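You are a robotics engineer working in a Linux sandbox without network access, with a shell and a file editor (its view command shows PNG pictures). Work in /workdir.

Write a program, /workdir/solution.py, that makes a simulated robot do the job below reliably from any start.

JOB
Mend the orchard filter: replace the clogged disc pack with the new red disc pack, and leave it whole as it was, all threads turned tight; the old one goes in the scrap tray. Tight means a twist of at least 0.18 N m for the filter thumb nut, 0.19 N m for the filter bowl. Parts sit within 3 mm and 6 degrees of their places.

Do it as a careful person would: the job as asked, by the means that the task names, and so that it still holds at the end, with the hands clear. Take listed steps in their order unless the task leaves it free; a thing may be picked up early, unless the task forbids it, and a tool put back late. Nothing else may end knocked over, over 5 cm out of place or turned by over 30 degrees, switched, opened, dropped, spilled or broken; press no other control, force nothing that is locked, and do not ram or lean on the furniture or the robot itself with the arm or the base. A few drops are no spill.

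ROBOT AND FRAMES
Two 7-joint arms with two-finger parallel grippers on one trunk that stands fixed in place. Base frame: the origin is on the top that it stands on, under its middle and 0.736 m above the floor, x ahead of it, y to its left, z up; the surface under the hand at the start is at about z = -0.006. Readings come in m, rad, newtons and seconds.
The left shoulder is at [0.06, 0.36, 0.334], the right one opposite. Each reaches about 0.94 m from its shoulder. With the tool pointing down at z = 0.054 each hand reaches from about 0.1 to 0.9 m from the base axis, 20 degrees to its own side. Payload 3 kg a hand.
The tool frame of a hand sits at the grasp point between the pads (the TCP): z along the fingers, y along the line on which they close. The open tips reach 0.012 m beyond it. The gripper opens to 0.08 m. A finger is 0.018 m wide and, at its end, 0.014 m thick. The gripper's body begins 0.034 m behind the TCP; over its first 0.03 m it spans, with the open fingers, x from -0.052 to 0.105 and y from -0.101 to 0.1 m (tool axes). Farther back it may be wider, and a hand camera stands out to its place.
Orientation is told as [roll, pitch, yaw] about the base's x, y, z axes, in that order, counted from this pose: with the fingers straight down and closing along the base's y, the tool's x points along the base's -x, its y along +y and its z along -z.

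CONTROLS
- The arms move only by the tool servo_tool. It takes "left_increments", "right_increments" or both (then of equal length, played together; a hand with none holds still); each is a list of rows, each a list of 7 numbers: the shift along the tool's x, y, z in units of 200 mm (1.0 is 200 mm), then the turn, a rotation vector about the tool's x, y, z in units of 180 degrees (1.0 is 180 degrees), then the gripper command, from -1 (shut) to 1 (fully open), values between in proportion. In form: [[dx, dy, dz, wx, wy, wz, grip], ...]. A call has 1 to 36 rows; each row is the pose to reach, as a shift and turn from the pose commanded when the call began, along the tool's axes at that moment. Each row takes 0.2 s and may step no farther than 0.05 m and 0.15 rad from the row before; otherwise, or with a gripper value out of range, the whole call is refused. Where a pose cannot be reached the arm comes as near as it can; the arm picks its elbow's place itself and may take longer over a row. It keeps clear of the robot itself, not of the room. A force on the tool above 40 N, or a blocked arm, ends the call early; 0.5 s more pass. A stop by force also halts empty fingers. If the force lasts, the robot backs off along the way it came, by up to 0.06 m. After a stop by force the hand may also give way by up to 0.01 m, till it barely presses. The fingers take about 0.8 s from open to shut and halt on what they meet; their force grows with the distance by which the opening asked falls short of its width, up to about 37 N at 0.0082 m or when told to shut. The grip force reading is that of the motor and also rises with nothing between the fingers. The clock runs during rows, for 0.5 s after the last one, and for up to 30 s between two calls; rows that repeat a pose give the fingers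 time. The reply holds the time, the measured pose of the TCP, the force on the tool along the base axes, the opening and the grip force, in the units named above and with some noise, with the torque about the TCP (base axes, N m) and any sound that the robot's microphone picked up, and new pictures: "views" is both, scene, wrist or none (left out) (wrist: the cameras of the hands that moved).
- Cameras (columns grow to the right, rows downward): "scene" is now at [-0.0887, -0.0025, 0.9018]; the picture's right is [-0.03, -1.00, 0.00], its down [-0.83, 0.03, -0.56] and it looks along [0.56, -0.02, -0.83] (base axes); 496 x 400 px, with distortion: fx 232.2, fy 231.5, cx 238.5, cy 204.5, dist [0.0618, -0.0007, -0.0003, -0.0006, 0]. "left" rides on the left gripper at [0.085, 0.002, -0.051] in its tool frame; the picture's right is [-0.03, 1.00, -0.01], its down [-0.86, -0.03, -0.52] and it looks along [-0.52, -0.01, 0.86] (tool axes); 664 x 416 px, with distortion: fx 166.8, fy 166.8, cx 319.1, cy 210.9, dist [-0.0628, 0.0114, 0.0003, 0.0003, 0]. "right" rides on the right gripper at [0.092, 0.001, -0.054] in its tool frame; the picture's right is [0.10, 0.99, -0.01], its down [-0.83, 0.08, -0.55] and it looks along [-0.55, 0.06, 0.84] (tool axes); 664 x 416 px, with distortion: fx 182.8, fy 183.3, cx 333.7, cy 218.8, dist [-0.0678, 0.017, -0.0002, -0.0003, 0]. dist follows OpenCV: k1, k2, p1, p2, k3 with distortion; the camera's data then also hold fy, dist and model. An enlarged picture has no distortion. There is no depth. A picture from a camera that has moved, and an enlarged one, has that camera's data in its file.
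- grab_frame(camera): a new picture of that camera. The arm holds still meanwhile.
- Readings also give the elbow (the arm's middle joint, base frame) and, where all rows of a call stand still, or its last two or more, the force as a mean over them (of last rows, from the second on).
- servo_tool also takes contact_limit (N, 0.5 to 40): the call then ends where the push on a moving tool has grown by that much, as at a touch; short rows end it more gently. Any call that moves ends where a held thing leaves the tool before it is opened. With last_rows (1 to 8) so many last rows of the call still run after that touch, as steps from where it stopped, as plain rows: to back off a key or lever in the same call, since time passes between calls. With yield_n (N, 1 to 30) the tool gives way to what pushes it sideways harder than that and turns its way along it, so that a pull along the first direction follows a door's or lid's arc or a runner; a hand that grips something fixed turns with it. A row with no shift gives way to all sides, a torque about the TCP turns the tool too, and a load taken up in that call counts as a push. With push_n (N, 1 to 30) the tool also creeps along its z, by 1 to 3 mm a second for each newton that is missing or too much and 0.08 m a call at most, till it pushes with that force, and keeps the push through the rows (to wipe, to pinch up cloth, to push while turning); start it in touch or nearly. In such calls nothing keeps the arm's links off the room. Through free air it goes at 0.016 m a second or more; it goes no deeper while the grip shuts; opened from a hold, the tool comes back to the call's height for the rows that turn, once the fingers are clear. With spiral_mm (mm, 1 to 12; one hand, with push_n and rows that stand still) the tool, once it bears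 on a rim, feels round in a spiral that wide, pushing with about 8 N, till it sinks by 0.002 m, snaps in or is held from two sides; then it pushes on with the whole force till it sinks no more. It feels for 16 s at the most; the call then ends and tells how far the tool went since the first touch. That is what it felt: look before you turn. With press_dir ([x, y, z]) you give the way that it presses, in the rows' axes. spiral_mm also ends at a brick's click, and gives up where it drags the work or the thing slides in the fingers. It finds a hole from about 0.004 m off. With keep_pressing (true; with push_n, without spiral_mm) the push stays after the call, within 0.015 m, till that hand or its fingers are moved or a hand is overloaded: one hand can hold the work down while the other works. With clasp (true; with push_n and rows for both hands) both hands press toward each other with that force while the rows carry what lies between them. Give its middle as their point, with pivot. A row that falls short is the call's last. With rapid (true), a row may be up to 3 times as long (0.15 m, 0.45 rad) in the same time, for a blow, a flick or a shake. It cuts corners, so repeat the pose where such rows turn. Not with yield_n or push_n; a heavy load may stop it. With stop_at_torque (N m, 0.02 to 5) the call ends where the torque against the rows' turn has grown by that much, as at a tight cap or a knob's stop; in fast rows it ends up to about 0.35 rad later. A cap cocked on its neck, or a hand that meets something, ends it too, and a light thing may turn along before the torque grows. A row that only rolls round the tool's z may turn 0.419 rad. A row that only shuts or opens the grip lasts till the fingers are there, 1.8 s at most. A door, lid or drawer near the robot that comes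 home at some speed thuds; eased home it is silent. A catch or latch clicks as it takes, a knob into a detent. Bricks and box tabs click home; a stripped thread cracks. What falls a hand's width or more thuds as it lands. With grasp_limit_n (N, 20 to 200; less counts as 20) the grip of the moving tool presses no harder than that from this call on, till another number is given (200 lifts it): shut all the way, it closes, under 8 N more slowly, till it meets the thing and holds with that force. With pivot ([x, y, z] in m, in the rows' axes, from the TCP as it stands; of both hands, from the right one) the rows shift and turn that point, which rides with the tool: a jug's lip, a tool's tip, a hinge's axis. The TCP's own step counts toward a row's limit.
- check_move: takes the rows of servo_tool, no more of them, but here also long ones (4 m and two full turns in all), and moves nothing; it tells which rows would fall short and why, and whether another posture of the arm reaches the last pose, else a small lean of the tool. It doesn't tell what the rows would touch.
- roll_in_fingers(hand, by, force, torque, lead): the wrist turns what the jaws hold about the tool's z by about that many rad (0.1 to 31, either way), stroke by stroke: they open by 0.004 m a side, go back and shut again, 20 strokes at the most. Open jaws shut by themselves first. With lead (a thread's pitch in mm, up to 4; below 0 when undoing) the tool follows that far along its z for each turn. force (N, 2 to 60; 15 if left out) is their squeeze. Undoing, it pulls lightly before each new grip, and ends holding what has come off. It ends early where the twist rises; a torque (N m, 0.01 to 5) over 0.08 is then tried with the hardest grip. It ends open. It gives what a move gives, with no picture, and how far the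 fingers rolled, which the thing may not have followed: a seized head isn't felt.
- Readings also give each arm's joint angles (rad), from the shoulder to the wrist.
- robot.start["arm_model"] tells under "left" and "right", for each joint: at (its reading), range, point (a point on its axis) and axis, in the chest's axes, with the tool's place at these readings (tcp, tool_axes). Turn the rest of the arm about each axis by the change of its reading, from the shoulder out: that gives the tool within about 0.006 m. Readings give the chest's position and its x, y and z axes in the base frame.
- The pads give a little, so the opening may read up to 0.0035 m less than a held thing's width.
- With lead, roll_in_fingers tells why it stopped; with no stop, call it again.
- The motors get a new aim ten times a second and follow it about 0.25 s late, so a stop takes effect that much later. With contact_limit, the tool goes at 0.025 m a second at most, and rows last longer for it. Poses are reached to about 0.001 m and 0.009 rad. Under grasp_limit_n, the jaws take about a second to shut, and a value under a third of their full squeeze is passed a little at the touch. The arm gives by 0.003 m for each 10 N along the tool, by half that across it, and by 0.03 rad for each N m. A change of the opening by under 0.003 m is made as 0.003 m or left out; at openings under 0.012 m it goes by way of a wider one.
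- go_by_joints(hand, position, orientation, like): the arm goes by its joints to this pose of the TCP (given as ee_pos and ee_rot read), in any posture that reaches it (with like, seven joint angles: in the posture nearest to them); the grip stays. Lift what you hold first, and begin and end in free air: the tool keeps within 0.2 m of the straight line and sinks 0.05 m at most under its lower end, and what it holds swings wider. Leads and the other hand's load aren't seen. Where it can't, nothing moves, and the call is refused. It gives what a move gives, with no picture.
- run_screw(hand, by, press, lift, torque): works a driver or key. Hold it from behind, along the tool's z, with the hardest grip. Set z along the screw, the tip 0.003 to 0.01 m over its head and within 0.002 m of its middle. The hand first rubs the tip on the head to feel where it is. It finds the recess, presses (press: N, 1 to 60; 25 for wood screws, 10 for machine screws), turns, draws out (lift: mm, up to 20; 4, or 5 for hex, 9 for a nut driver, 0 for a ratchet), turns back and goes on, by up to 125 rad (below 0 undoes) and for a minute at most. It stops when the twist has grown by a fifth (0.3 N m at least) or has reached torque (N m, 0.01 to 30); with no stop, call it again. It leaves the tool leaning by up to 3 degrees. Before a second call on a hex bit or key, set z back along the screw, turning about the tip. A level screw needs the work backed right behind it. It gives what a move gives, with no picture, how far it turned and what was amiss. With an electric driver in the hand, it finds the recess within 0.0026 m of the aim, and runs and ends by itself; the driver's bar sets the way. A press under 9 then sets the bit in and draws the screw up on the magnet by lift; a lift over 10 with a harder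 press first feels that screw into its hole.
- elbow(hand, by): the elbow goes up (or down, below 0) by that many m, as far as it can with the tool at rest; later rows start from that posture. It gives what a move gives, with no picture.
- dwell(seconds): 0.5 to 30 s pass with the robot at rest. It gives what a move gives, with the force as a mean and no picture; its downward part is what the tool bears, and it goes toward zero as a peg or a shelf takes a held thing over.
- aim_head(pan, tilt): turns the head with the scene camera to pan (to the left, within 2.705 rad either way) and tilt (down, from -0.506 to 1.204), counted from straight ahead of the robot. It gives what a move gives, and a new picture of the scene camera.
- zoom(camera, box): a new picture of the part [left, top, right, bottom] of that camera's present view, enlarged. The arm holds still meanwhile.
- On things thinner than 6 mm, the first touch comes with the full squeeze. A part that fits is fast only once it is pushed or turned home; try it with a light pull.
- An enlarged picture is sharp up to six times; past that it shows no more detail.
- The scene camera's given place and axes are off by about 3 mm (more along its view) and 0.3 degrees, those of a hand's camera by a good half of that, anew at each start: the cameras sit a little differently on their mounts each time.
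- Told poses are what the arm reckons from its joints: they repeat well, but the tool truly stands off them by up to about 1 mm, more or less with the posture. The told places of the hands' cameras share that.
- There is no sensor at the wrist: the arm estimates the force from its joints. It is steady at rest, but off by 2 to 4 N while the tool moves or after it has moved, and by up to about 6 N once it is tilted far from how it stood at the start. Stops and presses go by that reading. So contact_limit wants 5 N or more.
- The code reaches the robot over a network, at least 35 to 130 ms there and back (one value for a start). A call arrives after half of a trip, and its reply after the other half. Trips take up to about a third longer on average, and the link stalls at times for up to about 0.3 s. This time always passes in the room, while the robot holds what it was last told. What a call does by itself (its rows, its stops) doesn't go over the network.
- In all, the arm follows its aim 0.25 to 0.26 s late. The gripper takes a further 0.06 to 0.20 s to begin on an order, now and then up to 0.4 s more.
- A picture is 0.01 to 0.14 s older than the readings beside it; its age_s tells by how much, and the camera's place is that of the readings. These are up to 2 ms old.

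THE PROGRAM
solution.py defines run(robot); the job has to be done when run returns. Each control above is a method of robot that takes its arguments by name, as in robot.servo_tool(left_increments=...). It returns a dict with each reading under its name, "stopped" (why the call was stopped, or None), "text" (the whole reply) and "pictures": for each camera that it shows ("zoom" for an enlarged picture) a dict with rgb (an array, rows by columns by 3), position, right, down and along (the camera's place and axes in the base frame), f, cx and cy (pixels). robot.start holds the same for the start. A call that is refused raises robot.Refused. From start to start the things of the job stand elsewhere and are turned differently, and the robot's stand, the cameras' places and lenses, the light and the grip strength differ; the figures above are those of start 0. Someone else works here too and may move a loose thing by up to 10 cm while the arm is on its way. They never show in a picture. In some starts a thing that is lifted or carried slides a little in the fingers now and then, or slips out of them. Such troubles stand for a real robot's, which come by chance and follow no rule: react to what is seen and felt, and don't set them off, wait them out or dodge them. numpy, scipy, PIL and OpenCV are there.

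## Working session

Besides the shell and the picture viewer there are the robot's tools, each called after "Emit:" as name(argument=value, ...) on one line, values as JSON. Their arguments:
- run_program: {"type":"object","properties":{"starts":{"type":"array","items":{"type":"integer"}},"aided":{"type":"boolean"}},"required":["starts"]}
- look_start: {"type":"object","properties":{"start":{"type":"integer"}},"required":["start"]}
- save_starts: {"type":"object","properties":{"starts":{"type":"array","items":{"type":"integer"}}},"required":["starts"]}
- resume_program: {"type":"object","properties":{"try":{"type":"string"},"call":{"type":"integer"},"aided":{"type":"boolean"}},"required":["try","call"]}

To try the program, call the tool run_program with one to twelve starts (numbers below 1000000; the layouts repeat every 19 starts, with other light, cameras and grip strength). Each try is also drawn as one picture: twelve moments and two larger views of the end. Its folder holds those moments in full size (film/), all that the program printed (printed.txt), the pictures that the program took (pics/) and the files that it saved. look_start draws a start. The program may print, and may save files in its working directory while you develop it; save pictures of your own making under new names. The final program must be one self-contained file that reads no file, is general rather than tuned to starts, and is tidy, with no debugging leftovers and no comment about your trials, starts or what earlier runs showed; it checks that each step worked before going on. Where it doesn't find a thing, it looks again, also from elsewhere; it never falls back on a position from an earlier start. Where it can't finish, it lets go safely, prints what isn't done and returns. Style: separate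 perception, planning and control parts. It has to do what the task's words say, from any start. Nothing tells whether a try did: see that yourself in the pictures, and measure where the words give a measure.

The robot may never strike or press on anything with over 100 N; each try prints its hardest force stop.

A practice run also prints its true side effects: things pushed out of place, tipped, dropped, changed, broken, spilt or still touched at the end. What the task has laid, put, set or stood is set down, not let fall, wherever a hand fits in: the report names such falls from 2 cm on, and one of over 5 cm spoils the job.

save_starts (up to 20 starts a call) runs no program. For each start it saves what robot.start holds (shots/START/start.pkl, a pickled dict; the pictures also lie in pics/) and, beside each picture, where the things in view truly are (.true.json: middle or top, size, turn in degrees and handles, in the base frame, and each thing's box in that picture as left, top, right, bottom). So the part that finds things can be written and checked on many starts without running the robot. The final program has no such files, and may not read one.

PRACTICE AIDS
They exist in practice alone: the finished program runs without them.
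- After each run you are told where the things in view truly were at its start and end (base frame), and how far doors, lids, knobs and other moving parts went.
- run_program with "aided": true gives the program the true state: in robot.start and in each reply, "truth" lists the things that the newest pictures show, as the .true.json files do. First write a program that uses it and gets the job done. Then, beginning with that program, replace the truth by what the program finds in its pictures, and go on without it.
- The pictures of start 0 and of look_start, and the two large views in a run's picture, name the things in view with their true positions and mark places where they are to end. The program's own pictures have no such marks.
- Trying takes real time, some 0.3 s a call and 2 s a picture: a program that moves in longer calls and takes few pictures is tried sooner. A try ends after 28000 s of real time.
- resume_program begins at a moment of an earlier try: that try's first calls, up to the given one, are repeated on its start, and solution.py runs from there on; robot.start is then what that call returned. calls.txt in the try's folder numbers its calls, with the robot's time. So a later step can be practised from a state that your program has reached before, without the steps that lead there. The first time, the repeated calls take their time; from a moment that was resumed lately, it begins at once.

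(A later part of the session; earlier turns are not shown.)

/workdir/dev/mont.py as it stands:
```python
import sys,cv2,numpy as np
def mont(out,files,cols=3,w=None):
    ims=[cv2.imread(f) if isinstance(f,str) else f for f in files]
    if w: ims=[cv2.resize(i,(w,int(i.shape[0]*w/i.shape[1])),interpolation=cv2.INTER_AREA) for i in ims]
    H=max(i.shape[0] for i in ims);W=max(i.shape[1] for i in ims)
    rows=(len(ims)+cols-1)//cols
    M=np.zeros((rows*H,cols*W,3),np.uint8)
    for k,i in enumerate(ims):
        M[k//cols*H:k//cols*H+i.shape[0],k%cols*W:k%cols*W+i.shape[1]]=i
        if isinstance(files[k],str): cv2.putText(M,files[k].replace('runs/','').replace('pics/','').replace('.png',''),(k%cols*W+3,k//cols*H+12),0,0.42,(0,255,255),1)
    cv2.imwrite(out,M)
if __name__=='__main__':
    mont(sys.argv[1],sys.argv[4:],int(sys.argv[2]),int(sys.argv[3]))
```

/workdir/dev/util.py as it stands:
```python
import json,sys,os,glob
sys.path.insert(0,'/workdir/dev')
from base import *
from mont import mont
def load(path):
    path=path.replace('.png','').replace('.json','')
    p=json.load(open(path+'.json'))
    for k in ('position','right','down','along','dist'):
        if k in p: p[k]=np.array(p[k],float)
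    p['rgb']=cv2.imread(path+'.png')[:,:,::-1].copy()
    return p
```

Emit:
run_program(starts=[1,2,3,5], aided=true)

```text
start 1: the program ran to its end; ended at 704 s after 438 calls; force stops 0; side effects: none; picture: runs/016_start1/film.png
truly, at the start (base frame, m): filter head middle [0.49, -0.037, 0.078], turned 129.0 degrees; red disc pack middle [0.525, -0.292, 0.018], turned 100.0 degrees; yellow disc pack middle [0.49, -0.037, 0.1], turned 129.0 degrees; blue disc pack middle [0.49, -0.037, 0.122], turned 129.0 degrees; filter collar middle [0.49, -0.037, 0.138], turned 129.0 degrees; filter thumb nut middle [0.49, -0.037, 0.153], turned -101.0 degrees; filter bowl middle [0.49, -0.037, 0.127], turned -21.0 degrees; clogged disc pack middle [0.49, -0.037, 0.078], turned 129.0 degrees; filter scrap top [0.405, 0.178, 0.003], turned 92.0 degrees; filter spares board middle [0.536, -0.327, 0.008], turned 107.0 degrees
truly, at the end (base frame, m): filter head middle [0.49, -0.037, 0.078], turned 129.0 degrees; red disc pack middle [0.489, -0.038, 0.078], turned 115.0 degrees; yellow disc pack middle [0.49, -0.037, 0.1], turned 114.0 degrees; blue disc pack middle [0.49, -0.037, 0.122], turned -141.0 degrees; filter collar middle [0.49, -0.038, 0.138], turned 114.0 degrees; filter thumb nut middle [0.49, -0.037, 0.151], turned -23.0 degrees; filter bowl middle [0.49, -0.037, 0.125], turned 27.0 degrees; clogged disc pack middle [0.414, 0.176, 0.014], turned 10.0 degrees; filter scrap top [0.405, 0.178, 0.003], turned 92.0 degrees; orange t-shirt middle [0.308, -0.594, 0.037], its own corners (two of the hem, then the upper outer ends) [[0.373, -0.578, 0.007], [0.319, -0.594, 0.007], [0.255, -0.509, 0.006], [0.378, -0.657, 0.006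]], the middle of its top edge [0.205, -0.606, 0.007], 21% lying open; small wash basket middle [0.302, -0.586, 0.032], turned 103.0 degrees
The filter is mended, and the clogged pack is in the tray.

start 2: the program ran to its end; ended at 887 s after 526 calls; force stops 0; side effects: none; picture: runs/016_start2/film.png
truly, at the start (base frame, m): filter head middle [0.519, -0.046, 0.077], turned 117.0 degrees; red disc pack middle [0.526, -0.272, 0.016], turned 106.0 degrees; yellow disc pack middle [0.519, -0.046, 0.1], turned 117.0 degrees; blue disc pack middle [0.519, -0.046, 0.122], turned 117.0 degrees; filter collar middle [0.519, -0.046, 0.138], turned 117.0 degrees; filter thumb nut middle [0.519, -0.046, 0.15], turned 117.0 degrees; filter bowl middle [0.519, -0.046, 0.125], turned -150.0 degrees; clogged disc pack middle [0.519, -0.046, 0.078], turned 117.0 degrees; filter scrap top [0.485, 0.227, 0.003], turned 108.0 degrees; scrap tray middle [0.485, 0.227, 0.014], turned 108.0 degrees
truly, at the end (base frame, m): filter head middle [0.519, -0.046, 0.077], turned 117.0 degrees; red disc pack middle [0.519, -0.046, 0.078], turned 93.0 degrees; yellow disc pack middle [0.519, -0.046, 0.1], turned 113.0 degrees; blue disc pack middle [0.519, -0.047, 0.122], turned 102.0 degrees; filter collar middle [0.519, -0.047, 0.137], turned 125.0 degrees; filter thumb nut middle [0.519, -0.046, 0.15], turned 170.0 degrees; filter bowl middle [0.519, -0.046, 0.124], turned 176.0 degrees; clogged disc pack middle [0.486, 0.224, 0.014], turned 178.0 degrees; filter scrap top [0.485, 0.227, 0.003], turned 108.0 degrees; orange t-shirt middle [0.275, -0.551, 0.035], its own corners (two of the hem, then the upper outer ends) [[0.344, -0.541, 0.006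], [0.287, -0.551, 0.006], [0.231, -0.46, 0.006], [0.342, -0.626, 0.006]], the middle of its top edge [0.17, -0.551, 0.006], 22% lying open; small wash basket middle [0.277, -0.546, 0.032], turned 97.0 degrees
The filter is mended, and the clogged pack is in the tray.

start 3: the program ran to its end; ended at 321 s after 211 calls; force stops 0; side effects: none; picture: runs/016_start3/film.png
truly, at the start (base frame, m): filter head middle [0.317, -0.025, 0.07], turned 134.0 degrees; red disc pack middle [0.471, -0.182, 0.003], turned 134.0 degrees; yellow disc pack middle [0.317, -0.025, 0.093], turned 134.0 degrees; blue disc pack middle [0.317, -0.025, 0.115], turned 134.0 degrees; filter collar middle [0.317, -0.025, 0.131], turned 134.0 degrees; filter thumb nut middle [0.317, -0.025, 0.145], turned -74.0 degrees; filter bowl middle [0.317, -0.025, 0.117], turned 134.0 degrees; clogged disc pack middle [0.317, -0.025, 0.071], turned 134.0 degrees; filter scrap top [0.177, 0.25, -0.004], turned 125.0 degrees; filter spares board middle [0.556, -0.139, 0.001], turned 148.0 degrees
truly, at the end (base frame, m): filter head middle [0.317, -0.025, 0.07], turned 134.0 degrees; red disc pack middle [0.471, -0.182, 0.003], turned 134.0 degrees; yellow disc pack middle [0.48, -0.061, 0.003], turned 30.0 degrees; blue disc pack middle [0.521, 0.021, 0.003], turned -105.0 degrees; filter collar middle [0.36, 0.159, -0.003], turned -46.0 degrees; filter thumb nut middle [0.44, 0.081, 0.0], turned 0.0 degrees; filter bowl middle [0.716, -0.285, 0.061], turned -105.0 degrees; clogged disc pack middle [0.341, 0.262, 0.003], turned -1.0 degrees; filter scrap top [0.177, 0.25, -0.004], turned 125.0 degrees; orange t-shirt middle [0.522, -0.522, 0.029], its own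 corners (two of the hem, then the upper outer ends) [[0.567, -0.472, -0.001], [0.531, -0.516, -0.001], [0.43, -0.481, -0.001], [0.616, -0.535, -0.001]], the middle of its top edge [0.443, -0.59, 0.0], 21% lying open; small wash basket middle [0.512, -0.518, 0.025], turned 137.0 degrees
Trying again: the arm has no room to get there.
Trying again: the arm has no room to get there.
Trying again: the arm has no room to get there.
Trying again: the arm has no room to get there.
The filter is not mended: could not put the clogged pack in the tray, since the arm has no room to get there.

start 5: the program ran to its end; ended at 398 s after 263 calls; force stops 0; side effects: none; picture: runs/016_start5/film.png
truly, at the start (base frame, m): filter head middle [0.564, -0.106, 0.076], turned 100.0 degrees; red disc pack middle [0.602, -0.323, 0.017], turned 100.0 degrees; yellow disc pack middle [0.564, -0.106, 0.099], turned 100.0 degrees; blue disc pack middle [0.564, -0.106, 0.121], turned 100.0 degrees; filter collar middle [0.564, -0.106, 0.137], turned 100.0 degrees; filter thumb nut middle [0.564, -0.106, 0.152], turned -41.0 degrees; filter bowl middle [0.564, -0.106, 0.126], turned 84.0 degrees; clogged disc pack middle [0.564, -0.106, 0.077], turned 100.0 degrees; filter scrap top [0.489, 0.185, 0.002], turned 99.0 degrees; filter spares board middle [0.58, -0.386, 0.007], turned 72.0 degrees; scrap tray middle [0.489, 0.185, 0.013], turned 99.0 degrees
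truly, at the end (base frame, m): filter head middle [0.564, -0.106, 0.076], turned 100.0 degrees; red disc pack middle [0.565, -0.106, 0.077], turned 130.0 degrees; yellow disc pack middle [0.534, -0.185, 0.023], turned 27.0 degrees; blue disc pack middle [0.458, 0.061, 0.009], turned 173.0 degrees; filter collar middle [0.66, -0.24, 0.003], turned 175.0 degrees; filter thumb nut middle [0.561, 0.082, 0.006], turned -113.0 degrees; filter bowl middle [0.222, 0.224, 0.067], turned -99.0 degrees; clogged disc pack middle [0.472, 0.182, 0.013], turned 160.0 degrees; filter scrap top [0.489, 0.185, 0.002], turned 99.0 degrees; orange t-shirt middle [0.306, -0.606, 0.035], its own corners (two of the hem, then the upper outer ends) [[0.372, -0.593, 0.005], [0.318, -0.606, 0.005], [0.257, -0.518, 0.005], [0.373, -0.672, 0.005]], the middle of its top edge [0.203, -0.613, 0.006], 21% lying open; small wash basket middle [0.301, -0.597, 0.031], turned 100.0 degrees
Trying again: stopped in row 16 (right hand): the held thing left the tool; the commanded pose is now the measured one.
Trying again: the arm has no room to get there.
Trying again: the arm has no room to get there.
Trying again: the arm has no room to get there.
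The filter is not mended: could not fit the yellow disc pack, since the arm has no room to get there.
```

```bash
cd /workdir && cut -c1-210 runs/016_start1/dev.log
```

```text
[0 0] get_ready
[4 8] survey
[6 11]    at [ 400. -600.  420.] yaw 0 tilt 0 gaps  q [-0.2 -0.5 -0.4  2.3 -0.2  1.3 -0.5]
[9 18]    at [496. -33. 192.] yaw 45 tilt 0 gaps [159. 159. 159. 159.] q [ 0.3  0.1  0.3  2.2 -0.   0.8 -0.1]
[11 19]    find_pads  [0.96] [-0.9 -1.1 -1.2] 0.0s
[13 20]    find_upright bowl [0.98] off [-5.9 -3.6  1.4] lean 0.0 ERR [ 0.6  0.3 -0.1] lean 0.0/0 0.1s
[13 20] survey
[15 25]    at [ 400. -600.  420.] yaw 0 tilt 0 gaps [167. 167. 167. 167.] q [-0.2 -0.5 -0.4  2.3 -0.2  1.3 -0.5]
[16 25] remove bowl
[16 25] take_off bowl
[19 32]    at [491. -37. 193.] yaw 45 tilt 0 gaps [159. 159. 159. 159.] q [ 0.3 -0.   0.3  2.1  0.   1.  -0.1]
[21 33]    find_upright bowl [0.95] off [ 0.  -0.1  0.1] lean 0.0 ERR [0.6 0.1 0. ] lean 0.0/0 0.1s
[25 42] unscrew bowl
[35 64]     servo_tool stopped in row 2 (right hand): TOUCH z 199.8 F [-0.8  1.1  0.8] Tz -0.16 w 0.0309
[42 79] park bowl
[44 80]    find_held bowl [0.84] hold [ 0.3 -0.   5.6] tilt -0.0 (was [ 0.1 -0.   5.7] -0.0) ERR [0.4 0.4 0.1] lean 0.0/0 0.1s
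[47 87]    at [ 680. -520.  137.] yaw 60 tilt -0 gaps [71. 71. 71. 52.] q [-0.4  0.5  0.2  1.9 -0.1  0.8 -1.2]
[48 90]     servo_tool stopped in row 11 (right hand): TOUCH z 135.7 F [-0.6 -1.   1.6] Tz -0.31 w 0.0309
[50 92] remove thumb nut
[50 92] take_off thumb nut
[53 97]    at [491. -37. 160.] yaw 45 tilt 0 gaps [126. 126. 126. 126.] q [ 0.2  0.2  0.5  2.2 -0.1  0.8 -0.1]
[55 98]    find_upright thumb nut [0.97] off [-0.1 -0.2  0.3] lean 0.0 ERR [ 0.5 -0.1  0.7] lean 0.0/0 0.1s
[62 107] unscrew thumb nut
[80 144]     servo_tool stopped in row 2 (right hand): TOUCH z 165.2 F [-0.9  0.9 -0.3] Tz -0.06 w 0.0291
[86 154]     servo_tool stopped in row 2 (right hand): TOUCH z 167.1 F [ 4.2  2.2 -0.3] Tz -0.2 w 0.0291
[93 168] park thumb nut
[95 169]    find_held thumb nut [0.89] hold [-1.6  0.   8.4] tilt -1.9 (was [ 0.5 -0.   6.3] -0.0) ERR [0.3 0.1 0.4] lean 2.0/2 0.1s
[97 174]    at [ 621. -162.   18.] yaw 120 tilt -2 gaps [49. 41.  4.  4.] q [-0.1  0.6  0.4  2.  -0.4  0.6 -1.5]
[98 177]     servo_tool stopped in row 13 (right hand): TOUCH z 16.3 F [-0.4  1.1  1.3] Tz -0.17 w 0.0291
[100 180] remove collar
[100 180] take_off collar
[103 184]    at [491. -37. 149.] yaw 45 tilt 0 gaps [115. 115. 115. 115.] q [ 0.1  0.2  0.5  2.2 -0.1  0.8 -0. ]
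[105 185]    find_upright collar [0.95] off [ 0.3  0.5 -1.4] lean 0.0 ERR [0.8 0.4 1.1] lean 0.0/0 0.1s
[107 186]    read_packs  [] ['clogged disc pack', 'yellow disc pack', 'blue disc pack'] 0.0s
[111 195] park collar
[113 196]    find_held collar [0.78] hold [ 0.4 -0.1  9.1] tilt 0.3 (was [0.1 0.  9.1] 0.3) ERR [0.7 0.1 0.9] lean 0.1/0 0.1s
[115 198]    at [540. 120.  14.] yaw 30 tilt 0 gaps [5. 5. 5. 5.] q [ 0.5  0.8  0.4  1.6 -0.4  0.8  0.5]
[116 201]     servo_tool stopped in row 11 (right hand): TOUCH z 14.1 F [-1.1  1.7  1.2] Tz 0.03 w 0.0408
[118 204] remove blue disc pack
[118 204] take_off blue disc pack
[121 207]    at [491. -37. 131.] yaw 45 tilt 0 gaps [98. 98. 98. 98.] q [ 0.1  0.2  0.5  2.3 -0.1  0.7 -0. ]
[123 208]    find_upright blue disc pack [0.93] off [0.3 0.4 0.1] lean 0.0 ERR [0.8 0.3 1.2] lean 0.0/0 0.1s
[128 218] park blue disc pack
[130 219]    find_held blue disc pack [0.72] hold [-0.1 -0.   8. ] tilt -0.1 (was [0.3 0.  8.5] -0.2) ERR [0.3 0.3 0.4] lean 0.1/0 0.1s
[132 222]    at [620.  -0.  19.] yaw 60 tilt -0 gaps [  9.   9.   9. -14.] q [ 0.2  0.8  0.4  1.7 -0.4  0.7 -0.2]
[133 225]     servo_tool stopped in row 12 (right hand): TOUCH z 19.0 F [-1.2  0.8  1.2] Tz -0.1 w 0.0411
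[135 227] remove yellow disc pack
[135 227] take_off yellow disc pack
[138 232]    at [491. -37. 109.] yaw 120 tilt 42 gaps [47. 47. 47. 37.] q [ 0.4  0.3  0.5  2.1 -0.9  1.3 -0.7]
[140 232]    find_upright yellow disc pack [0.98] off [0.6 0.6 0.9] lean 0.0 ERR [1.1 0.5 2. ] lean 0.0/0 0.1s
[144 244] park yellow disc pack
[146 245]    find_held yellow disc pack [0.78] hold [-5.9 -0.1  6.6] tilt 41.8 (was [-5.4 -0.   5.8] 41.9) ERR [1.1 0.2 1.5] lean 0.2/0 0.1s
[148 250]    at [ 380. -220.   20.] yaw 0 tilt 42 gaps [15. 15.  5.  5.] q [0.1 0.4 0.2 2.4 0.1 1.1 0.2]
[149 253]     servo_tool stopped in row 11 (right hand): TOUCH z 19.5 F [-1.4  1.6  1.3] Tz -0.18 w 0.0406
[151 255] remove clogged disc pack
[151 255] take_off clogged disc pack
[154 261]    at [491. -37.  87.] yaw 120 tilt 42 gaps [25. 25. 25. 15.] q [ 0.4  0.4  0.5  2.1 -0.9  1.3 -0.7]
[156 261]    find_upright clogged disc pack [0.92] off [0.4 0.3 0.6] lean 0.0 ERR [0.9 0.2 1.7] lean 0.0/0 0.1s
[165 278] scrap clogged disc pack
[167 279]    find_held clogged disc pack [0.73] hold [-5.8 -0.1  5.9] tilt 41.8 (was [-5.3 -0.   5.3] 41.9) ERR [0.9 0.9 0.4] lean 0.3/0 0.1s
[169 284]    at [413. 175.  25.] yaw 0 tilt 42 gaps [  3.  -0. -21. -21.] q [0.6 1.  0.4 1.3 0.2 1.4 0.8]
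[170 288]     servo_tool stopped in row 15 (right hand): TOUCH z 22.9 F [-1.   1.   0.2] Tz -0.05 w 0.0406
[172 290] install red disc pack
[172 290] pick_up red disc pack
[175 295]    at [ 550. -247.  112.] yaw 60 tilt 30 gaps [121. 121.  98.  65.] q [ 0.1  0.4  0.2  2.1 -0.5  1.1 -0.4]
[177 296]    find_loose red disc pack [0.83] off [ 1.5 -1.6  7. ] lean 0.5 ERR [1.5 0.4 1.5] lean 0.5/0 0.7s
[179 299]    at [ 526. -292.   27.] yaw 105 tilt 42 gaps [21. 21.  7. -9.] q [ 0.2  0.4  0.2  2.4 -1.1  0.9 -0.5]
[181 300]    find_loose red disc pack [0.87] off [ 0.2  0.3 -0.3] lean 0.3 ERR [1.7 0.7 1.2] lean 0.3/0 0.8s
[191 311]    find_held red disc pack [0.84] hold [-6.6 -0.1  7.4] tilt 42.5 (was [-6.2  0.   7.4] 42.4) ERR [0.9 1.2 0.8] lean 0.4/0 0.1s
[191 311] put_on red disc pack
[193 315]    at [490. -37.  89.] yaw 120 tilt 42 gaps [27. 27. 27. 17.] q [ 0.5  0.3  0.4  2.1 -0.9  1.3 -0.7]
[195 315]    find_held red disc pack [0.81] hold [-6.4 -0.1  7.4] tilt 42.4 (was [-6.6 -0.1  7.4] 42.5) ERR [1.2 1.  0.9] lean 0.6/1 0.1s
[202 326]     servo_tool stopped in row 22 (right hand): TOUCH z 88.9 F [0.  0.5 2.9] Tz -0.14 w 0.0411
[206 329]    find_upright red disc pack [0.9] off [ 0.2 -0.1  0.6] lean 0.0 ERR [0.7 0.8 1.7] lean 0.0/0 0.1s
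[206 329] install yellow disc pack
[206 329] pick_up yellow disc pack
[209 334]    at [ 424. -195.  111.] yaw 30 tilt 30 gaps [119. 107. 107.  80.] q [ 0.2  0.3  0.2  2.4 -0.1  1.1  0. ]
[211 335]    find_loose yellow disc pack [0.84] off [0.2 0.1 0.4] lean 0.4 ERR [ 1.5 -0.   1.1] lean 0.4/0 0.7s
[213 338]    at [ 381. -220.   19.] yaw 15 tilt 42 gaps [13. 13.  4.  3.] q [0.2 0.4 0.2 2.4 0.  1.1 0.1]
[215 338]    find_loose yellow disc pack [0.88] off [-0.   0.3 -0.3] lean 0.3 ERR [1.5 0.3 0.8] lean 0.3/0 0.8s
[223 348]    find_held yellow disc pack [0.82] hold [-5.2 -0.1  5.9] tilt 42.5 (was [-5.2 -0.   5.8] 42.2) ERR [0.5 0.5 0. ] lean 0.5/0 0.1s
[223 348] put_on yellow disc pack
[225 353]    at [490. -37. 109.] yaw 120 tilt 42 gaps [47. 47. 47. 37.] q [ 0.4  0.3  0.5  2.1 -0.9  1.3 -0.7]
[227 354]    find_held yellow disc pack [0.8] hold [-5.  -0.1  5.8] tilt 42.1 (was [-5.2 -0.1  5.9] 42.5) ERR [1.1 0.6 0.9] lean 0.4/0 0.1s
[234 364]     servo_tool stopped in row 19 (right hand): TOUCH z 109.0 F [0.6 0.  2.8] Tz -0.09 w 0.0408
[238 367]    find_upright yellow disc pack [0.98] off [0.4 0.8 0.4] lean 0.0 ERR [0.9 0.7 1.5] lean 0.0/0 0.1s
[238 367] install blue disc pack
[238 367] pick_up blue disc pack
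[241 370]    at [577.  24. 169.] yaw 150 tilt 30 gaps [121. 121. 112. 112.] q [ 0.3  0.5  0.4  1.9 -1.   0.9 -1.2]
[243 370]    find_loose blue disc pack [0.78] off [0.3 0.1 1. ] lean 0.3 ERR [ 1.5 -0.   2. ] lean 0.3/0 0.6s
[245 375]    at [620.  -1.  20.] yaw 60 tilt 0 gaps [ 10.  10.  10. -13.] q [ 0.3  0.7  0.3  1.7 -0.3  0.7 -0.3]
[247 376]    find_loose blue disc pack [0.82] off [-0.4  0.2 -0.8] lean 0.3 ERR [1.  0.2 1.1] lean 0.3/0 0.8s
[255 386]    find_held blue disc pack [0.76] hold [ 0.3 -0.1  8.2] tilt -0.1 (was [ 0.1 -0.   8. ] -0.0) ERR [0.5 0.7 0.3] lean 0.2/0 0.1s
[255 386] put_on blue disc pack
[257 390]    at [490. -37. 131.] yaw 135 tilt -0 gaps [98. 98. 98. 98.] q [-0.1  0.2  0.7  2.2 -0.2  0.8 -1.6]
[259 391]    find_held blue disc pack [0.74] hold [ 0.4 -0.1  8.1] tilt -0.2 (was [ 0.3 -0.1  8.2] -0.1) ERR [0.3 0.7 0.7] lean 0.1/0 0.1s
[266 400]     servo_tool stopped in row 15 (right hand): TOUCH z 131.0 F [-1.2  1.   0.1] Tz -0.05 w 0.0411
[270 403]    find_upright blue disc pack [0.94] off [0.  0.2 0.1] lean 0.0 ERR [0.5 0.2 1.2] lean 0.0/0 0.1s
[270 403] install collar
[270 403] pick_up collar
[273 406]    at [497. 146. 105.] yaw 150 tilt 30 gaps [82. 82. 78. 67.] q [ 0.6  0.7  0.5  1.7 -1.   1.  -1. ]
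[275 407]    find_loose collar [0.81] off [ 0.4 -1.   0.8] lean 2.2 ERR [0.5 1.  1.9] lean 2.2/0 0.7s
[277 413]    at [541. 120.  15.] yaw 30 tilt 0 gaps [5. 5. 5. 5.] q [ 0.5  0.8  0.3  1.7 -0.3  0.8  0.5]
[279 413]    find_loose collar [0.69] off [-0.5 -0.1 -0.9] lean 0.2 ERR [0.  0.9 1. ] lean 0.2/0 0.8s
[289 425]    find_held collar [0.77] hold [-0.2 -0.1  9. ] tilt 0.3 (was [-0.2 -0.   8.9] 0.4) ERR [0.6 0.7 0.3] lean 0.2/0 0.1s
[289 425] put_on collar
[291 428]    at [490. -37. 148.] yaw 30 tilt 0 gaps [115. 115. 115. 115.] q [ 0.2  0.2  0.4  2.2 -0.1  0.8  0.2]
[293 428]    find_held collar [0.76] hold [-0.2 -0.1  9. ] tilt 0.4 (was [-0.2 -0.1  9. ] 0.3) ERR [0.7 0.5 1.1] lean 0.2/0 0.1s
[300 437]     servo_tool stopped in row 11 (right hand): TOUCH z 148.1 F [-1.2 -0.9  1.6] Tz -0.24 w 0.0408
[304 440]    find_upright collar [0.89] off [-0.  -0.2  0.4] lean 0.0 ERR [0.5 0.8 1.5] lean 0.0/0 0.1s
[304 440] install thumb nut
[304 440] pick_up thumb nut
[307 445]    at [ 605. -112.  137.] yaw 105 tilt 30 gaps [99. 90. 80. 80.] q [ 0.3  0.5  0.3  1.9 -0.8  1.1 -0.8]
[309 446]    find_loose thumb nut [0.96] off [-0.4  0.1  0.5] lean 0.6 ERR [1.  0.7 1.5] lean 0.6/0 0.8s
[311 449]    at [ 618. -160.   15.] yaw 135 tilt 0 gaps [32. 32.  1.  1.] q [-0.2  0.6  0.5  2.  -0.5  0.6 -1.7]
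[313 450]    find_loose thumb nut [0.97] off [ 0.1 -0.5 -0.5] lean 0.1 ERR [1.1 0.2 0.9] lean 0.1/0 1.0s
[323 462]    find_held thumb nut [0.89] hold [ 0.3 -0.   6.7] tilt -0.3 (was [-0.4 -0.   6.9] -0.3) ERR [1.  0.3 0.4] lean 0.3/0 0.1s
[323 462] put_on thumb nut
[325 464]    at [490. -37. 159.] yaw 135 tilt -0 gaps [126. 126. 126. 126.] q [-0.1  0.2  0.8  2.2 -0.2  0.8 -1.6]
[328 467]    find_held thumb nut [0.93] hold [ 0.1 -0.1  6.8] tilt -0.3 (was [ 0.3 -0.   6.7] -0.3) ERR [0.3 0.7 0.6] lean 0.8/1 0.1s
[335 475]     servo_tool stopped in row 8 (right hand): TOUCH z 166.2 F [-0.1  1.1  0.2] Tz -0.01 w 0.0291
[335 475] screw_on thumb nut
[340 485]     servo_tool stopped in row 5 (right hand): the torque grew by the amount asked; the commanded pose is now the measured one z 165.1 F [-1.  -0.2 -0.3] Tz -0.09 w 0.0291
[344 496]     roll_in_fingers fingers rolled: 2.496|strokes: 2 z 164.7 F [ 0.2  0.1 -0.5] Tz -0.12 w 0.0455
[348 503]     servo_tool stopped in row 6 (right hand): the torque grew by the amount asked; the commanded pose is now the measured one z 164.1 F [-0.5  0.9  0. ] Tz -0.05 w 0.0291
[352 514]     roll_in_fingers fingers rolled: 2.496|strokes: 2 z 163.5 F [ 0.4  0.6 -0.1] Tz -0.16 w 0.0455
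[372 559]     servo_tool stopped in row 13 (right hand): the torque grew by the amount asked; the commanded pose is now the measured one z 157.9 F [1.7 2.1 0.7] Tz -0.56 w 0.0281
[376 583]     roll_in_fingers fingers rolled: 2.496|strokes: 3 z 157.1 F [-0.3 -0.9  0.1] Tz -0.04 w 0.0445
[380 588]     servo_tool stopped in row 3 (right hand): the torque grew by the amount asked; the commanded pose is now the measured one z 157.0 F [ 0.5  1.  -0.3] Tz -0.14 w 0.0281
[384 603]     roll_in_fingers fingers rolled: 0.017|strokes: 2|stopped: the twist at the wrist rose to the torque asked for z 156.7 F [-0.1  0.8  0.5] Tz -0.1 w 0.0437
[387 605]    find_upright thumb nut [0.87] off [ 0.2  0.2 -0.1] lean 0.0 ERR [0.7 0.1 1. ] lean 0.0/0 0.1s
[387 605] install bowl
[387 605] pick_up bowl
[390 610]    at [ 680. -469.  230.] yaw 90 tilt 30 gaps [165. 165. 148. 130.] q [-0.1  0.4  0.1  1.9 -0.7  1.  -1.2]
[392 611]    find_loose bowl [0.63] off [-0.3  0.8 -0. ] lean 0.8 ERR [ 1.6 -0.9  0.6] lean 0.8/0 1.2s
[394 616]    at [ 680. -518.  136.] yaw 0 tilt 0 gaps [30. 30. 30. 30.] q [-0.2  0.4 -0.   1.8  0.   0.8 -0.3]
[396 617]    find_loose bowl [0.85] off [-0.4  0.5 -0.1] lean 0.0 ERR [0.6 0.1 0.5] lean 0.0/0 1.2s
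[406 628]    find_held bowl [0.83] hold [ 0.1 -0.1  5.9] tilt -0.1 (was [-0.2  0.   6. ] -0.0) ERR [ 0.  -0.1  0.9] lean 0.3/0 0.1s
[406 628] put_on bowl
[408 634]    at [490. -37. 192.] yaw 120 tilt -0 gaps [159. 159. 159. 159.] q [ 0.2 -0.   0.4  2.1  0.   1.1 -1.5]
[411 636]    find_held bowl [0.8] hold [ 0.1 -0.1  5.9] tilt -0.1 (was [ 0.1 -0.1  5.9] -0.1) ERR [0.5 0.8 0.1] lean 0.4/1 0.1s
[415 644]     servo_tool stopped in row 22 (right hand): TOUCH z 200.7 F [ 2.8  4.2 -1.4] Tz -0.14 w 0.0309
[415 644] screw_on bowl
[428 680]     servo_tool stopped in row 10 (right hand): the torque grew by the amount asked; the commanded pose is now the measured one z 192.1 F [-0.2  0.6  0.5] Tz -0.18 w 0.0309
[432 696]     roll_in_fingers fingers rolled: 0.035|strokes: 2|stopped: the twist at the wrist rose to the torque asked for z 191.9 F [-1.5 -0.2 -0.2] Tz -0.08 w 0.0481
[435 698]    find_upright bowl [0.98] off [-0.1  0.2  0. ] lean 0.0 ERR [0.4 0.2 0.6] lean 0.0/0 0.1s
[435 698] finish
[438 704]    at [ 400. -600.  420.] yaw 0 tilt 0 gaps [168. 168. 168. 168.] q [-0.1 -0.5 -0.5  2.3 -0.2  1.3 -0.4]
```

```bash
cd /workdir && grep -n -v -E "find_(held|upright|loose)|   at \[|TOUCH" runs/016_start2/dev.log | cut -c1-230 | tail -42; echo ======; tail -32 runs/016_start5/dev.log | cut -c1-200; echo =====; grep -A12 -m1 "scrap clogged" runs/016_start3/dev.log | cut -c1-200
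```

```text
49:[153 266] take_off yellow disc pack
52:[166 287] park yellow disc pack
56:[174 300] remove clogged disc pack
57:[174 300] take_off clogged disc pack
60:[186 323] scrap clogged disc pack
64:[193 334] install red disc pack
65:[193 334] pick_up red disc pack
71:[212 357] put_on red disc pack
76:[227 376] install yellow disc pack
77:[227 376] pick_up yellow disc pack
83:[247 401] put_on yellow disc pack
88:[260 420] install blue disc pack
89:[260 420] pick_up blue disc pack
95:[279 442] put_on blue disc pack
100:[294 462] install collar
101:[294 462] pick_up collar
107:[310 484] park collar
111:[317 494] pick_up collar
117:[337 519] park collar
121:[344 529] pick_up collar
127:[363 550] put_on collar
132:[375 563] install thumb nut
133:[375 563] pick_up thumb nut
139:[391 582] put_on thumb nut
143:[403 598] screw_on thumb nut
144:[436 669]     servo_tool stopped in row 8 (right hand): the torque grew by the amount asked; the commanded pose is now the measured one z 155.7 F [-1.4  0.1 -1.2] Tz 0.02 w 0.0284
145:[440 689]     roll_in_fingers fingers rolled: 2.496|strokes: 3 z 156.1 F [ 0.  -0.8 -1.1] Tz 0.0 w 0.0442
146:[444 695]     servo_tool stopped in row 2 (right hand): the torque grew by the amount asked; the commanded pose is now the measured one z 156.0 F [ 0.3  0.8 -0.2] Tz 0.17 w 0.0284
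147:[448 709]     roll_in_fingers fingers rolled: 2.496|strokes: 2 z 156.1 F [-0.5  0.  -1.5] Tz 0.13 w 0.0444
148:[452 714]     servo_tool stopped in row 2 (right hand): the torque grew by the amount asked; the commanded pose is now the measured one z 156.4 F [-2.2  2.1 -0.3] Tz -0.02 w 0.0284
149:[456 735]     roll_in_fingers fingers rolled: 2.496|strokes: 3 z 156.9 F [ 1.1 -1.   0. ] Tz 0.17 w 0.0444
150:[460 741]     servo_tool stopped in row 2 (right hand): the torque grew by the amount asked; the commanded pose is now the measured one z 157.2 F [-0.1 -1.1  0.5] Tz 0.02 w 0.0284
151:[464 762]     roll_in_fingers fingers rolled: 2.496|strokes: 3 z 158.9 F [-0.9 -0.1 -1.7] Tz 0.04 w 0.0444
152:[468 768]     servo_tool stopped in row 2 (right hand): the torque grew by the amount asked; the commanded pose is now the measured one z 158.9 F [0.8 1.8 0.6] Tz 0.3 w 0.0282
153:[472 784]     roll_in_fingers fingers rolled: 0.017|strokes: 2|stopped: the twist at the wrist rose to the torque asked for z 158.8 F [-0.3 -0.1 -0.2] Tz 0.08 w 0.0444
155:[475 786] install bowl
156:[475 786] pick_up bowl
162:[491 808] put_on bowl
166:[503 828] screw_on bowl
167:[516 862]     servo_tool stopped in row 12 (right hand): the torque grew by the amount asked; the commanded pose is now the measured one z 190.9 F [-2.7 -0.6  0.6] Tz -0.04 w 0.031
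168:[520 878]     roll_in_fingers fingers rolled: 0.035|strokes: 2|stopped: the twist at the wrist rose to the torque asked for z 190.5 F [0.6 0.9 1.1] Tz 0.11 w 0.0482
170:[523 880] finish
======
[216 338]    at [ 461. -321.   17.] yaw 15 tilt 42 gaps [3. 3. 3. 3.] q [ 0.1  0.5  0.   2.2 -0.1  1.2 -0.1]
[218 339]    find_loose yellow disc pack [0.84] off [ 0.5  0.2 -0.3] lean 0.3 ERR [-0.8 -0.6  0.1] lean 0.3/0 0.8s
[224 347]    find_held yellow disc pack [0.83] hold [-5.2 -0.   5.6] tilt 42.1 (was [-5.1  0.   5.8] 42.1) ERR [-0.7 -0.7  1. ] lean 0.3/0 0.1s
[224 347] put_on yellow disc pack
[226 351]     servo_tool heard: thud|stopped in row 16 (right hand): the held thing left the tool; the commanded pose is now the measured one z 208.1 F [-0.5  0.1 -0.6] Tz -0.11 w 0.0083
[226 351] TROUBLE stopped in row 16 (right hand): the held thing left the tool; the commanded pose is now the measured one
[228 354] install yellow disc pack
[228 354] pick_up yellow disc pack
[229 355] survey
[231 360]    at [ 400. -600.  420.] yaw 0 tilt 0 gaps [170. 170. 170. 170.] q [-0.2 -0.5 -0.3  2.3 -0.2  1.3 -0.5]
[235 368]    at [545.   8. 109.] yaw 120 tilt 30 gaps [98. 95. 84. 73.] q [ 0.5  0.6  0.3  1.8 -0.8  1.  -0.8]
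[237 369]    find_loose yellow disc pack [0.54] NONE 0.7s
[240 376]    at [ 578. -215.  109.] yaw -30 tilt 30 gaps [95. 84. 73. 73.] q [0.2 0.5 0.  1.9 0.4 1.1 0.5]
[242 377]    find_loose yellow disc pack [0.88] off [-1.6  4.5 14.9] lean 0.4 ERR [-0.6 -0.5  0.9] lean 0.4/0 0.7s
[242 377] TROUBLE the arm has no room to get there
[243 379] install yellow disc pack
[243 379] pick_up yellow disc pack
[246 381]    at [ 577. -211.  124.] yaw -30 tilt 30 gaps [109.  98.  87.  87.] q [0.2 0.5 0.  1.9 0.4 1.2 0.5]
[248 382]    find_loose yellow disc pack [0.87] off [0.2 0.  0.2] lean 0.8 ERR [-0.4 -0.5  1.1] lean 0.8/0 0.7s
[248 382] TROUBLE the arm has no room to get there
[249 384] install yellow disc pack
[249 384] pick_up yellow disc pack
[252 386]    at [ 577. -211.  124.] yaw -30 tilt 30 gaps [110.  99.  88.  88.] q [0.2 0.5 0.  1.9 0.4 1.2 0.5]
[254 387]    find_loose yellow disc pack [0.86] off [-0.2 -0.  -0.3] lean 0.8 ERR [-0.6 -0.6  0.8] lean 0.8/0 0.7s
[254 387] TROUBLE the arm has no room to get there
[255 389] install yellow disc pack
[255 389] pick_up yellow disc pack
[258 391]    at [ 577. -211.  124.] yaw -30 tilt 30 gaps [109.  98.  87.  87.] q [0.2 0.5 0.  1.9 0.3 1.2 0.5]
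[260 392]    find_loose yellow disc pack [0.87] off [-0.1  0.3  0.1] lean 0.8 ERR [-0.7 -0.2  0.9] lean 0.8/0 0.6s
[260 392] TROUBLE the arm has no room to get there
[260 392] finish
[263 398]    at [ 400. -600.  420.] yaw 0 tilt 0 gaps [170. 170. 170. 170.] q [-0.1 -0.5 -0.4  2.3 -0.2  1.3 -0.4]
=====
[173 294] scrap clogged disc pack
[175 295]    find_held clogged disc pack [0.82] hold [-5.7 -0.1  5.5] tilt 42.6 (was [-5.7  0.   5. ] 42.4) ERR [ 0.1  0.1 -0.1] lean 0.2/0 0.1s
[176 295]    check:  row 20 (row 20: the arm would meet the other arm; short by 0.009 m and 0.07 rad; another posture of the arm reaches the l
[177 295]    check:  row 16, 17, 18, 19, 20, 21, 22, 23, 24 (row 16: the arm would meet the other arm; short by 0.006 m and 0.035 rad; another
[178 295]    check:  row 15, 16, 17, 18, 19 (row 15: the arm would meet the other arm; short by 0.019 m and 5.533 rad; another posture of the 
[178 295] TROUBLE the arm has no room to get there
[178 295] remove clogged disc pack
[178 295] scrap clogged disc pack
[180 296]    find_held clogged disc pack [0.81] hold [-5.7 -0.1  5.5] tilt 42.6 (was [-5.7 -0.1  5.5] 42.6) ERR [ 0.1  0.1 -0.1] lean 0.2/0 0.1s
[181 296]    check:  row 20 (row 20: the arm would meet the other arm; short by 0.008 m and 0.07 rad; another posture of the arm reaches the l
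[182 296]    check:  row 16, 17, 18, 19, 20, 21, 22, 23, 24 (row 16: the arm would meet the other arm; short by 0.005 m and 0.035 rad; another
[183 296]    check:  row 15, 16, 17, 18, 19 (row 15: the arm would meet the other arm; short by 0.019 m and 5.533 rad; another posture of the 
[183 296] TROUBLE the arm has no room to get there
```

View /workdir/runs/016_start5/film.png

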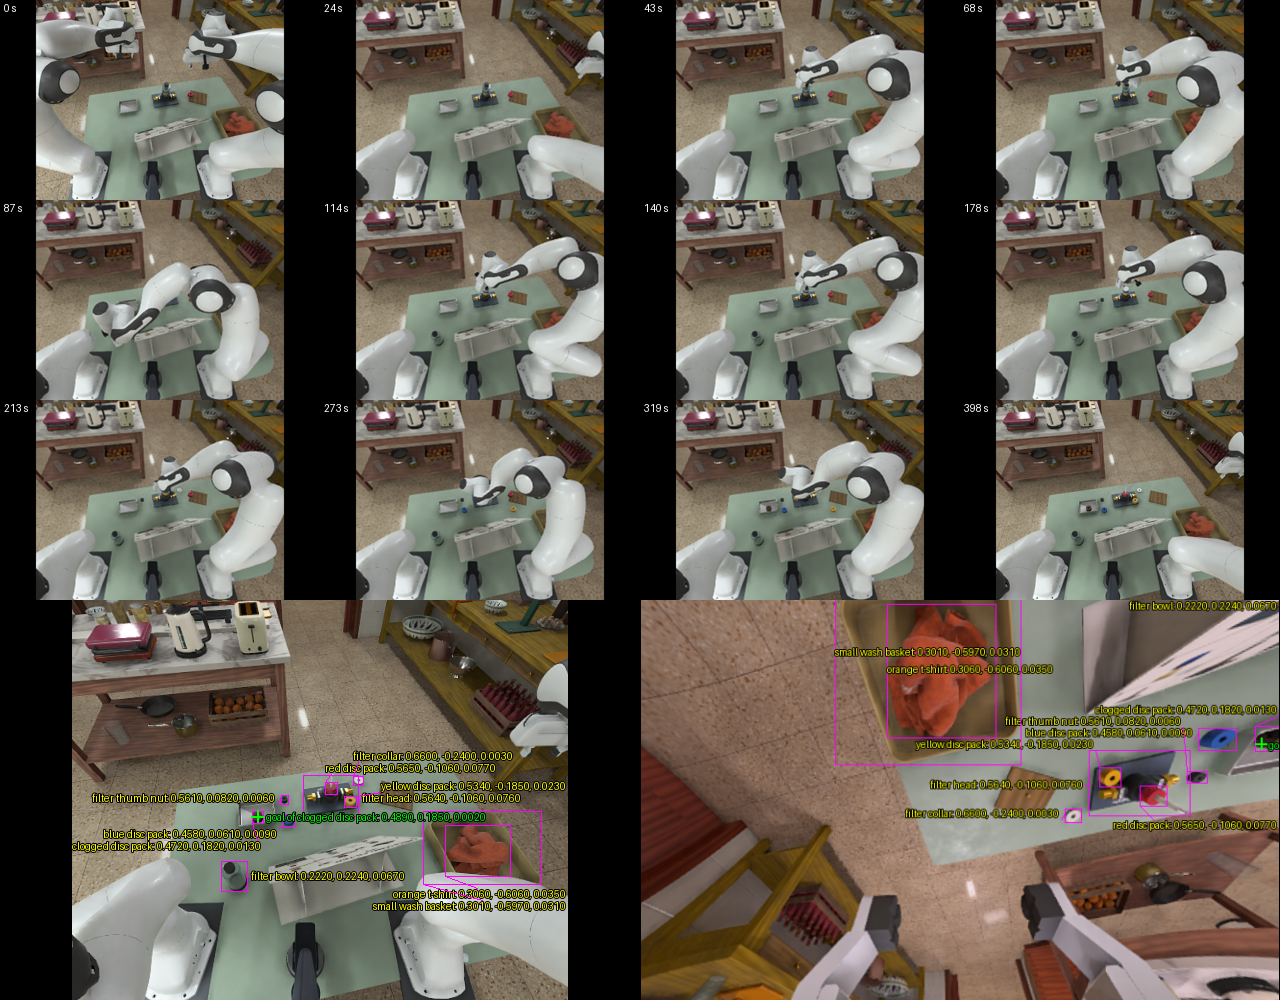

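```bash
cd /workdir && cat dev/lib.py | head -60; ls runs/016_start5 | head -50 | tr '\n' ' '; sed -n 100,131p runs/016_start2/dev.log | cut -c1-200; grep -n "TOUCH" runs/016_start2/dev.log | head -12 | cut -c1-160
```

```text
import glob,pickle,json,sys,time
for _f in sorted(glob.glob('/workdir/src/*.py')): exec(compile(open(_f).read(),_f,'exec'))
sys.path.insert(0,'/workdir/dev')
from mont import mont
from util import load, truth
np.set_printoptions(precision=4,suppress=True,linewidth=200)
def tool_of(r): return Pose(r['right_ee_pos'],Rotation.from_euler('xyz',r['right_ee_rot']).as_matrix()@FINGERS_DOWN)
def draw(pic,shape,pose,im=None,col=(0,0,255),txt=None):
    if im is None: im=np.ascontiguousarray(pic.rgb[:,:,::-1].astype(np.uint8))
    for u,v in pic.project(pic.outline(shape,pose)[0]): cv2.circle(im,(int(u*16),int(v*16)),20,col,-1,cv2.LINE_AA,4)
    if txt: cv2.putText(im,txt,(5,25),0,0.8,(0,0,255),2)
    return im
S7=[1,2,3,4,6,8,9,12,15,16]
def log7(s): return pickle.load(open(f'/workdir/runs/007_start{s}/log.pkl','rb'))
def log13(s): return pickle.load(open(f'/workdir/runs/0{13 if s<10 else 14}_start{s}/log.pkl','rb'))
calls.txt dev.log f011_find_pads.pkl f013_find_upright.pkl f021_find_upright.pkl f044_find_held.pkl f054_find_upright.pkl f092_find_held.pkl f102_find_upright.pkl f104_read_packs.pkl f114_find_held.pkl f124_find_upright.pkl f134_find_held.pkl f144_find_upright.pkl f154_find_held.pkl f164_find_upright.pkl f174_find_held.pkl f184_find_loose.pkl f188_find_loose.pkl f195_find_held.pkl f199_find_held.pkl f209_find_upright.pkl f214_find_loose.pkl f218_find_loose.pkl f224_find_held.pkl f237_find_loose.pkl f242_find_loose.pkl f248_find_loose.pkl f254_find_loose.pkl f260_find_loose.pkl film film.png pics printed.txt solution.py [294 462] install collar
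[294 462] pick_up collar
[297 466]    at [409. 228. 104.] yaw -15 tilt 30 gaps [83. 83. 83. 83.] q [ 0.4  1.   0.7  1.5 -0.1  1.1  1.2]
[299 467]    find_loose collar [0.77] off [0.1 0.1 0.9] lean 8.6 ERR [-0.9 -0.4  0.4] lean 8.6/0 0.7s
[302 474]    at [360. 241.  13.] yaw 143 tilt 9 gaps [ 21.  21.  -9. -44.] q [ 0.5  1.   0.8  1.6 -1.   1.1 -0.8]
[304 475]    find_loose collar [0.75] off [-0.5 -0.3 -0.9] lean 0.1 ERR [-1.4 -0.7 -0.5] lean 0.1/0 0.8s
[310 484]    find_held collar [0.66] hold [-0.  -0.1  8.7] tilt 8.7 (was [-0.  -0.   8.5] 8.7) ERR [-1.5  0.3 -0.2] lean 0.1/0 0.1s
[310 484] park collar
[312 485]    find_held collar [0.66] hold [-0.1 -0.1  8.7] tilt 8.8 (was [-0.  -0.1  8.7] 8.7) ERR [-1.6  0.3 -0.2] lean 0.2/0 0.1s
[314 489]    at [381. 161.  11.] yaw 30 tilt 9 gaps [ 16.  16.   7. -33.] q [ 0.4  0.8  0.7  1.8 -0.6  0.9  0.8]
[315 492]     servo_tool stopped in row 11 (right hand): TOUCH z 12.0 F [-1.3 -1.1 -0.4] Tz 0.06 w 0.0404
[317 494] pick_up collar
[320 498]    at [428. 147. 103.] yaw -15 tilt 30 gaps [91. 84. 67. 58.] q [ 0.2  0.9  0.8  1.7 -0.1  1.   1.1]
[322 499]    find_loose collar [0.79] off [-0.1  0.3  1.1] lean 8.3 ERR [-0.9  0.4  0.4] lean 8.3/0 0.6s
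[325 506]    at [379. 161.  13.] yaw 143 tilt 8 gaps [ 14.   1. -37. -71.] q [ 0.2  0.9  0.9  1.9 -1.1  1.  -0.8]
[327 507]    find_loose collar [0.75] off [-0.3 -0.2 -0.8] lean 0.2 ERR [-1.2  0.3 -0.4] lean 0.2/0 0.8s
[337 519]    find_held collar [0.68] hold [-0.1  0.   9.4] tilt 8.3 (was [0.3 0.  9. ] 8.4) ERR [-1.2 -0.4  0.2] lean 0.1/0 0.1s
[337 519] park collar
[339 520]    find_held collar [0.69] hold [-0.   0.   9.4] tilt 8.3 (was [-0.1  0.   9.4] 8.3) ERR [-1.1 -0.4  0.2] lean 0.1/0 0.1s
[341 524]    at [420.  81.  12.] yaw 90 tilt 8 gaps [36. 10. -6. -9.] q [ 0.1  0.8  0.8  2.  -0.9  0.9 -0.1]
[342 526]     servo_tool stopped in row 11 (right hand): TOUCH z 12.7 F [0.6 0.8 1.1] Tz 0.07 w 0.041
[344 529] pick_up collar
[347 532]    at [396. 124. 103.] yaw 120 tilt 30 gaps [87. 62. 39. 23.] q [ 0.4  0.8  0.8  1.8 -1.   1.4 -0.4]
[349 533]    find_loose collar [0.8] off [-0.  -0.1  0.3] lean 0.3 ERR [-0.5  0.4 -0.3] lean 0.3/0 0.6s
[351 536]    at [420.  80.  13.] yaw 90 tilt 0 gaps [ 36.  -8.  -8. -15.] q [ 0.   0.8  0.9  2.1 -0.9  0.7 -0.1]
[353 537]    find_loose collar [0.76] off [-0.3  0.  -0.4] lean 0.2 ERR [-0.8  0.4 -0.6] lean 0.2/0 0.8s
[363 550]    find_held collar [0.73] hold [-0.2 -0.1  8.8] tilt -0.1 (was [-0.2 -0.   8.8] -0.1) ERR [-0.7  0.7 -0.6] lean 0.2/0 0.1s
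[363 550] put_on collar
[365 553]    at [518. -47. 146.] yaw 135 tilt -0 gaps [115. 115. 115. 115.] q [-0.6  0.7  1.3  2.1 -0.8  1.  -1.2]
[367 554]    find_held collar [0.74] hold [-0.  -0.   8.8] tilt -0.1 (was [-0.2 -0.1  8.8] -0.1) ERR [-1.   0.4 -0.5] lean 0.2/0 0.1s
[371 560]     servo_tool stopped in row 11 (right hand): TOUCH z 146.1 F [-0.4  1.4  0.1] Tz 0.17 w 0.0404
[375 563]    find_upright collar [0.99] off [ 0.1 -0.2  0.6] lean 0.0 ERR [-0.8  0.5 -0.6] lean 0.0/0 0.1s
14:[39 69]     servo_tool stopped in row 2 (right hand): TOUCH z 197.0 F [ 2.7 -0.2 -1.2] Tz 0.12 w 0.031
18:[52 98]     servo_tool stopped in row 13 (right hand): TOUCH z 133.8 F [-0.5  0.3  0. ] Tz 0.07 w 0.0312
24:[85 157]     servo_tool stopped in row 2 (right hand): TOUCH z 163.0 F [-1.1 -0.5 -0.1] Tz 0.17 w 0.0292
25:[91 167]     servo_tool stopped in row 2 (right hand): TOUCH z 163.7 F [-3.7 -1.5  0.4] Tz 0.08 w 0.0294
26:[97 178]     servo_tool stopped in row 2 (right hand): TOUCH z 164.8 F [-11.3  -3.5   0. ] Tz 0.0 w 0.0294
30:[109 201]     servo_tool stopped in row 12 (right hand): TOUCH z 15.8 F [-0.5  0.3  0.2] Tz 0.04 w 0.0292
39:[132 233]     servo_tool stopped in row 12 (right hand): TOUCH z 12.4 F [-0.3 -1.2  0.7] Tz -0.07 w 0.0402
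47:[151 264]     servo_tool stopped in row 10 (right hand): TOUCH z 15.7 F [-0.3 -0.3  0.1] Tz 0.03 w 0.0404
55:[172 298]     servo_tool stopped in row 12 (right hand): TOUCH z 17.6 F [ 0.5 -0.7  1.6] Tz 0.06 w 0.0412
63:[191 331]     servo_tool stopped in row 14 (right hand): TOUCH z 24.2 F [-0.1 -0.5  0.1] Tz 0.09 w 0.0412
74:[223 372]     servo_tool stopped in row 22 (right hand): TOUCH z 83.3 F [-1.1  0.9 -0.1] Tz 0.08 w 0.0414
86:[256 417]     servo_tool stopped in row 19 (right hand): TOUCH z 108.1 F [-1.4  1.2  0. ] Tz 0.01 w 0.041
```

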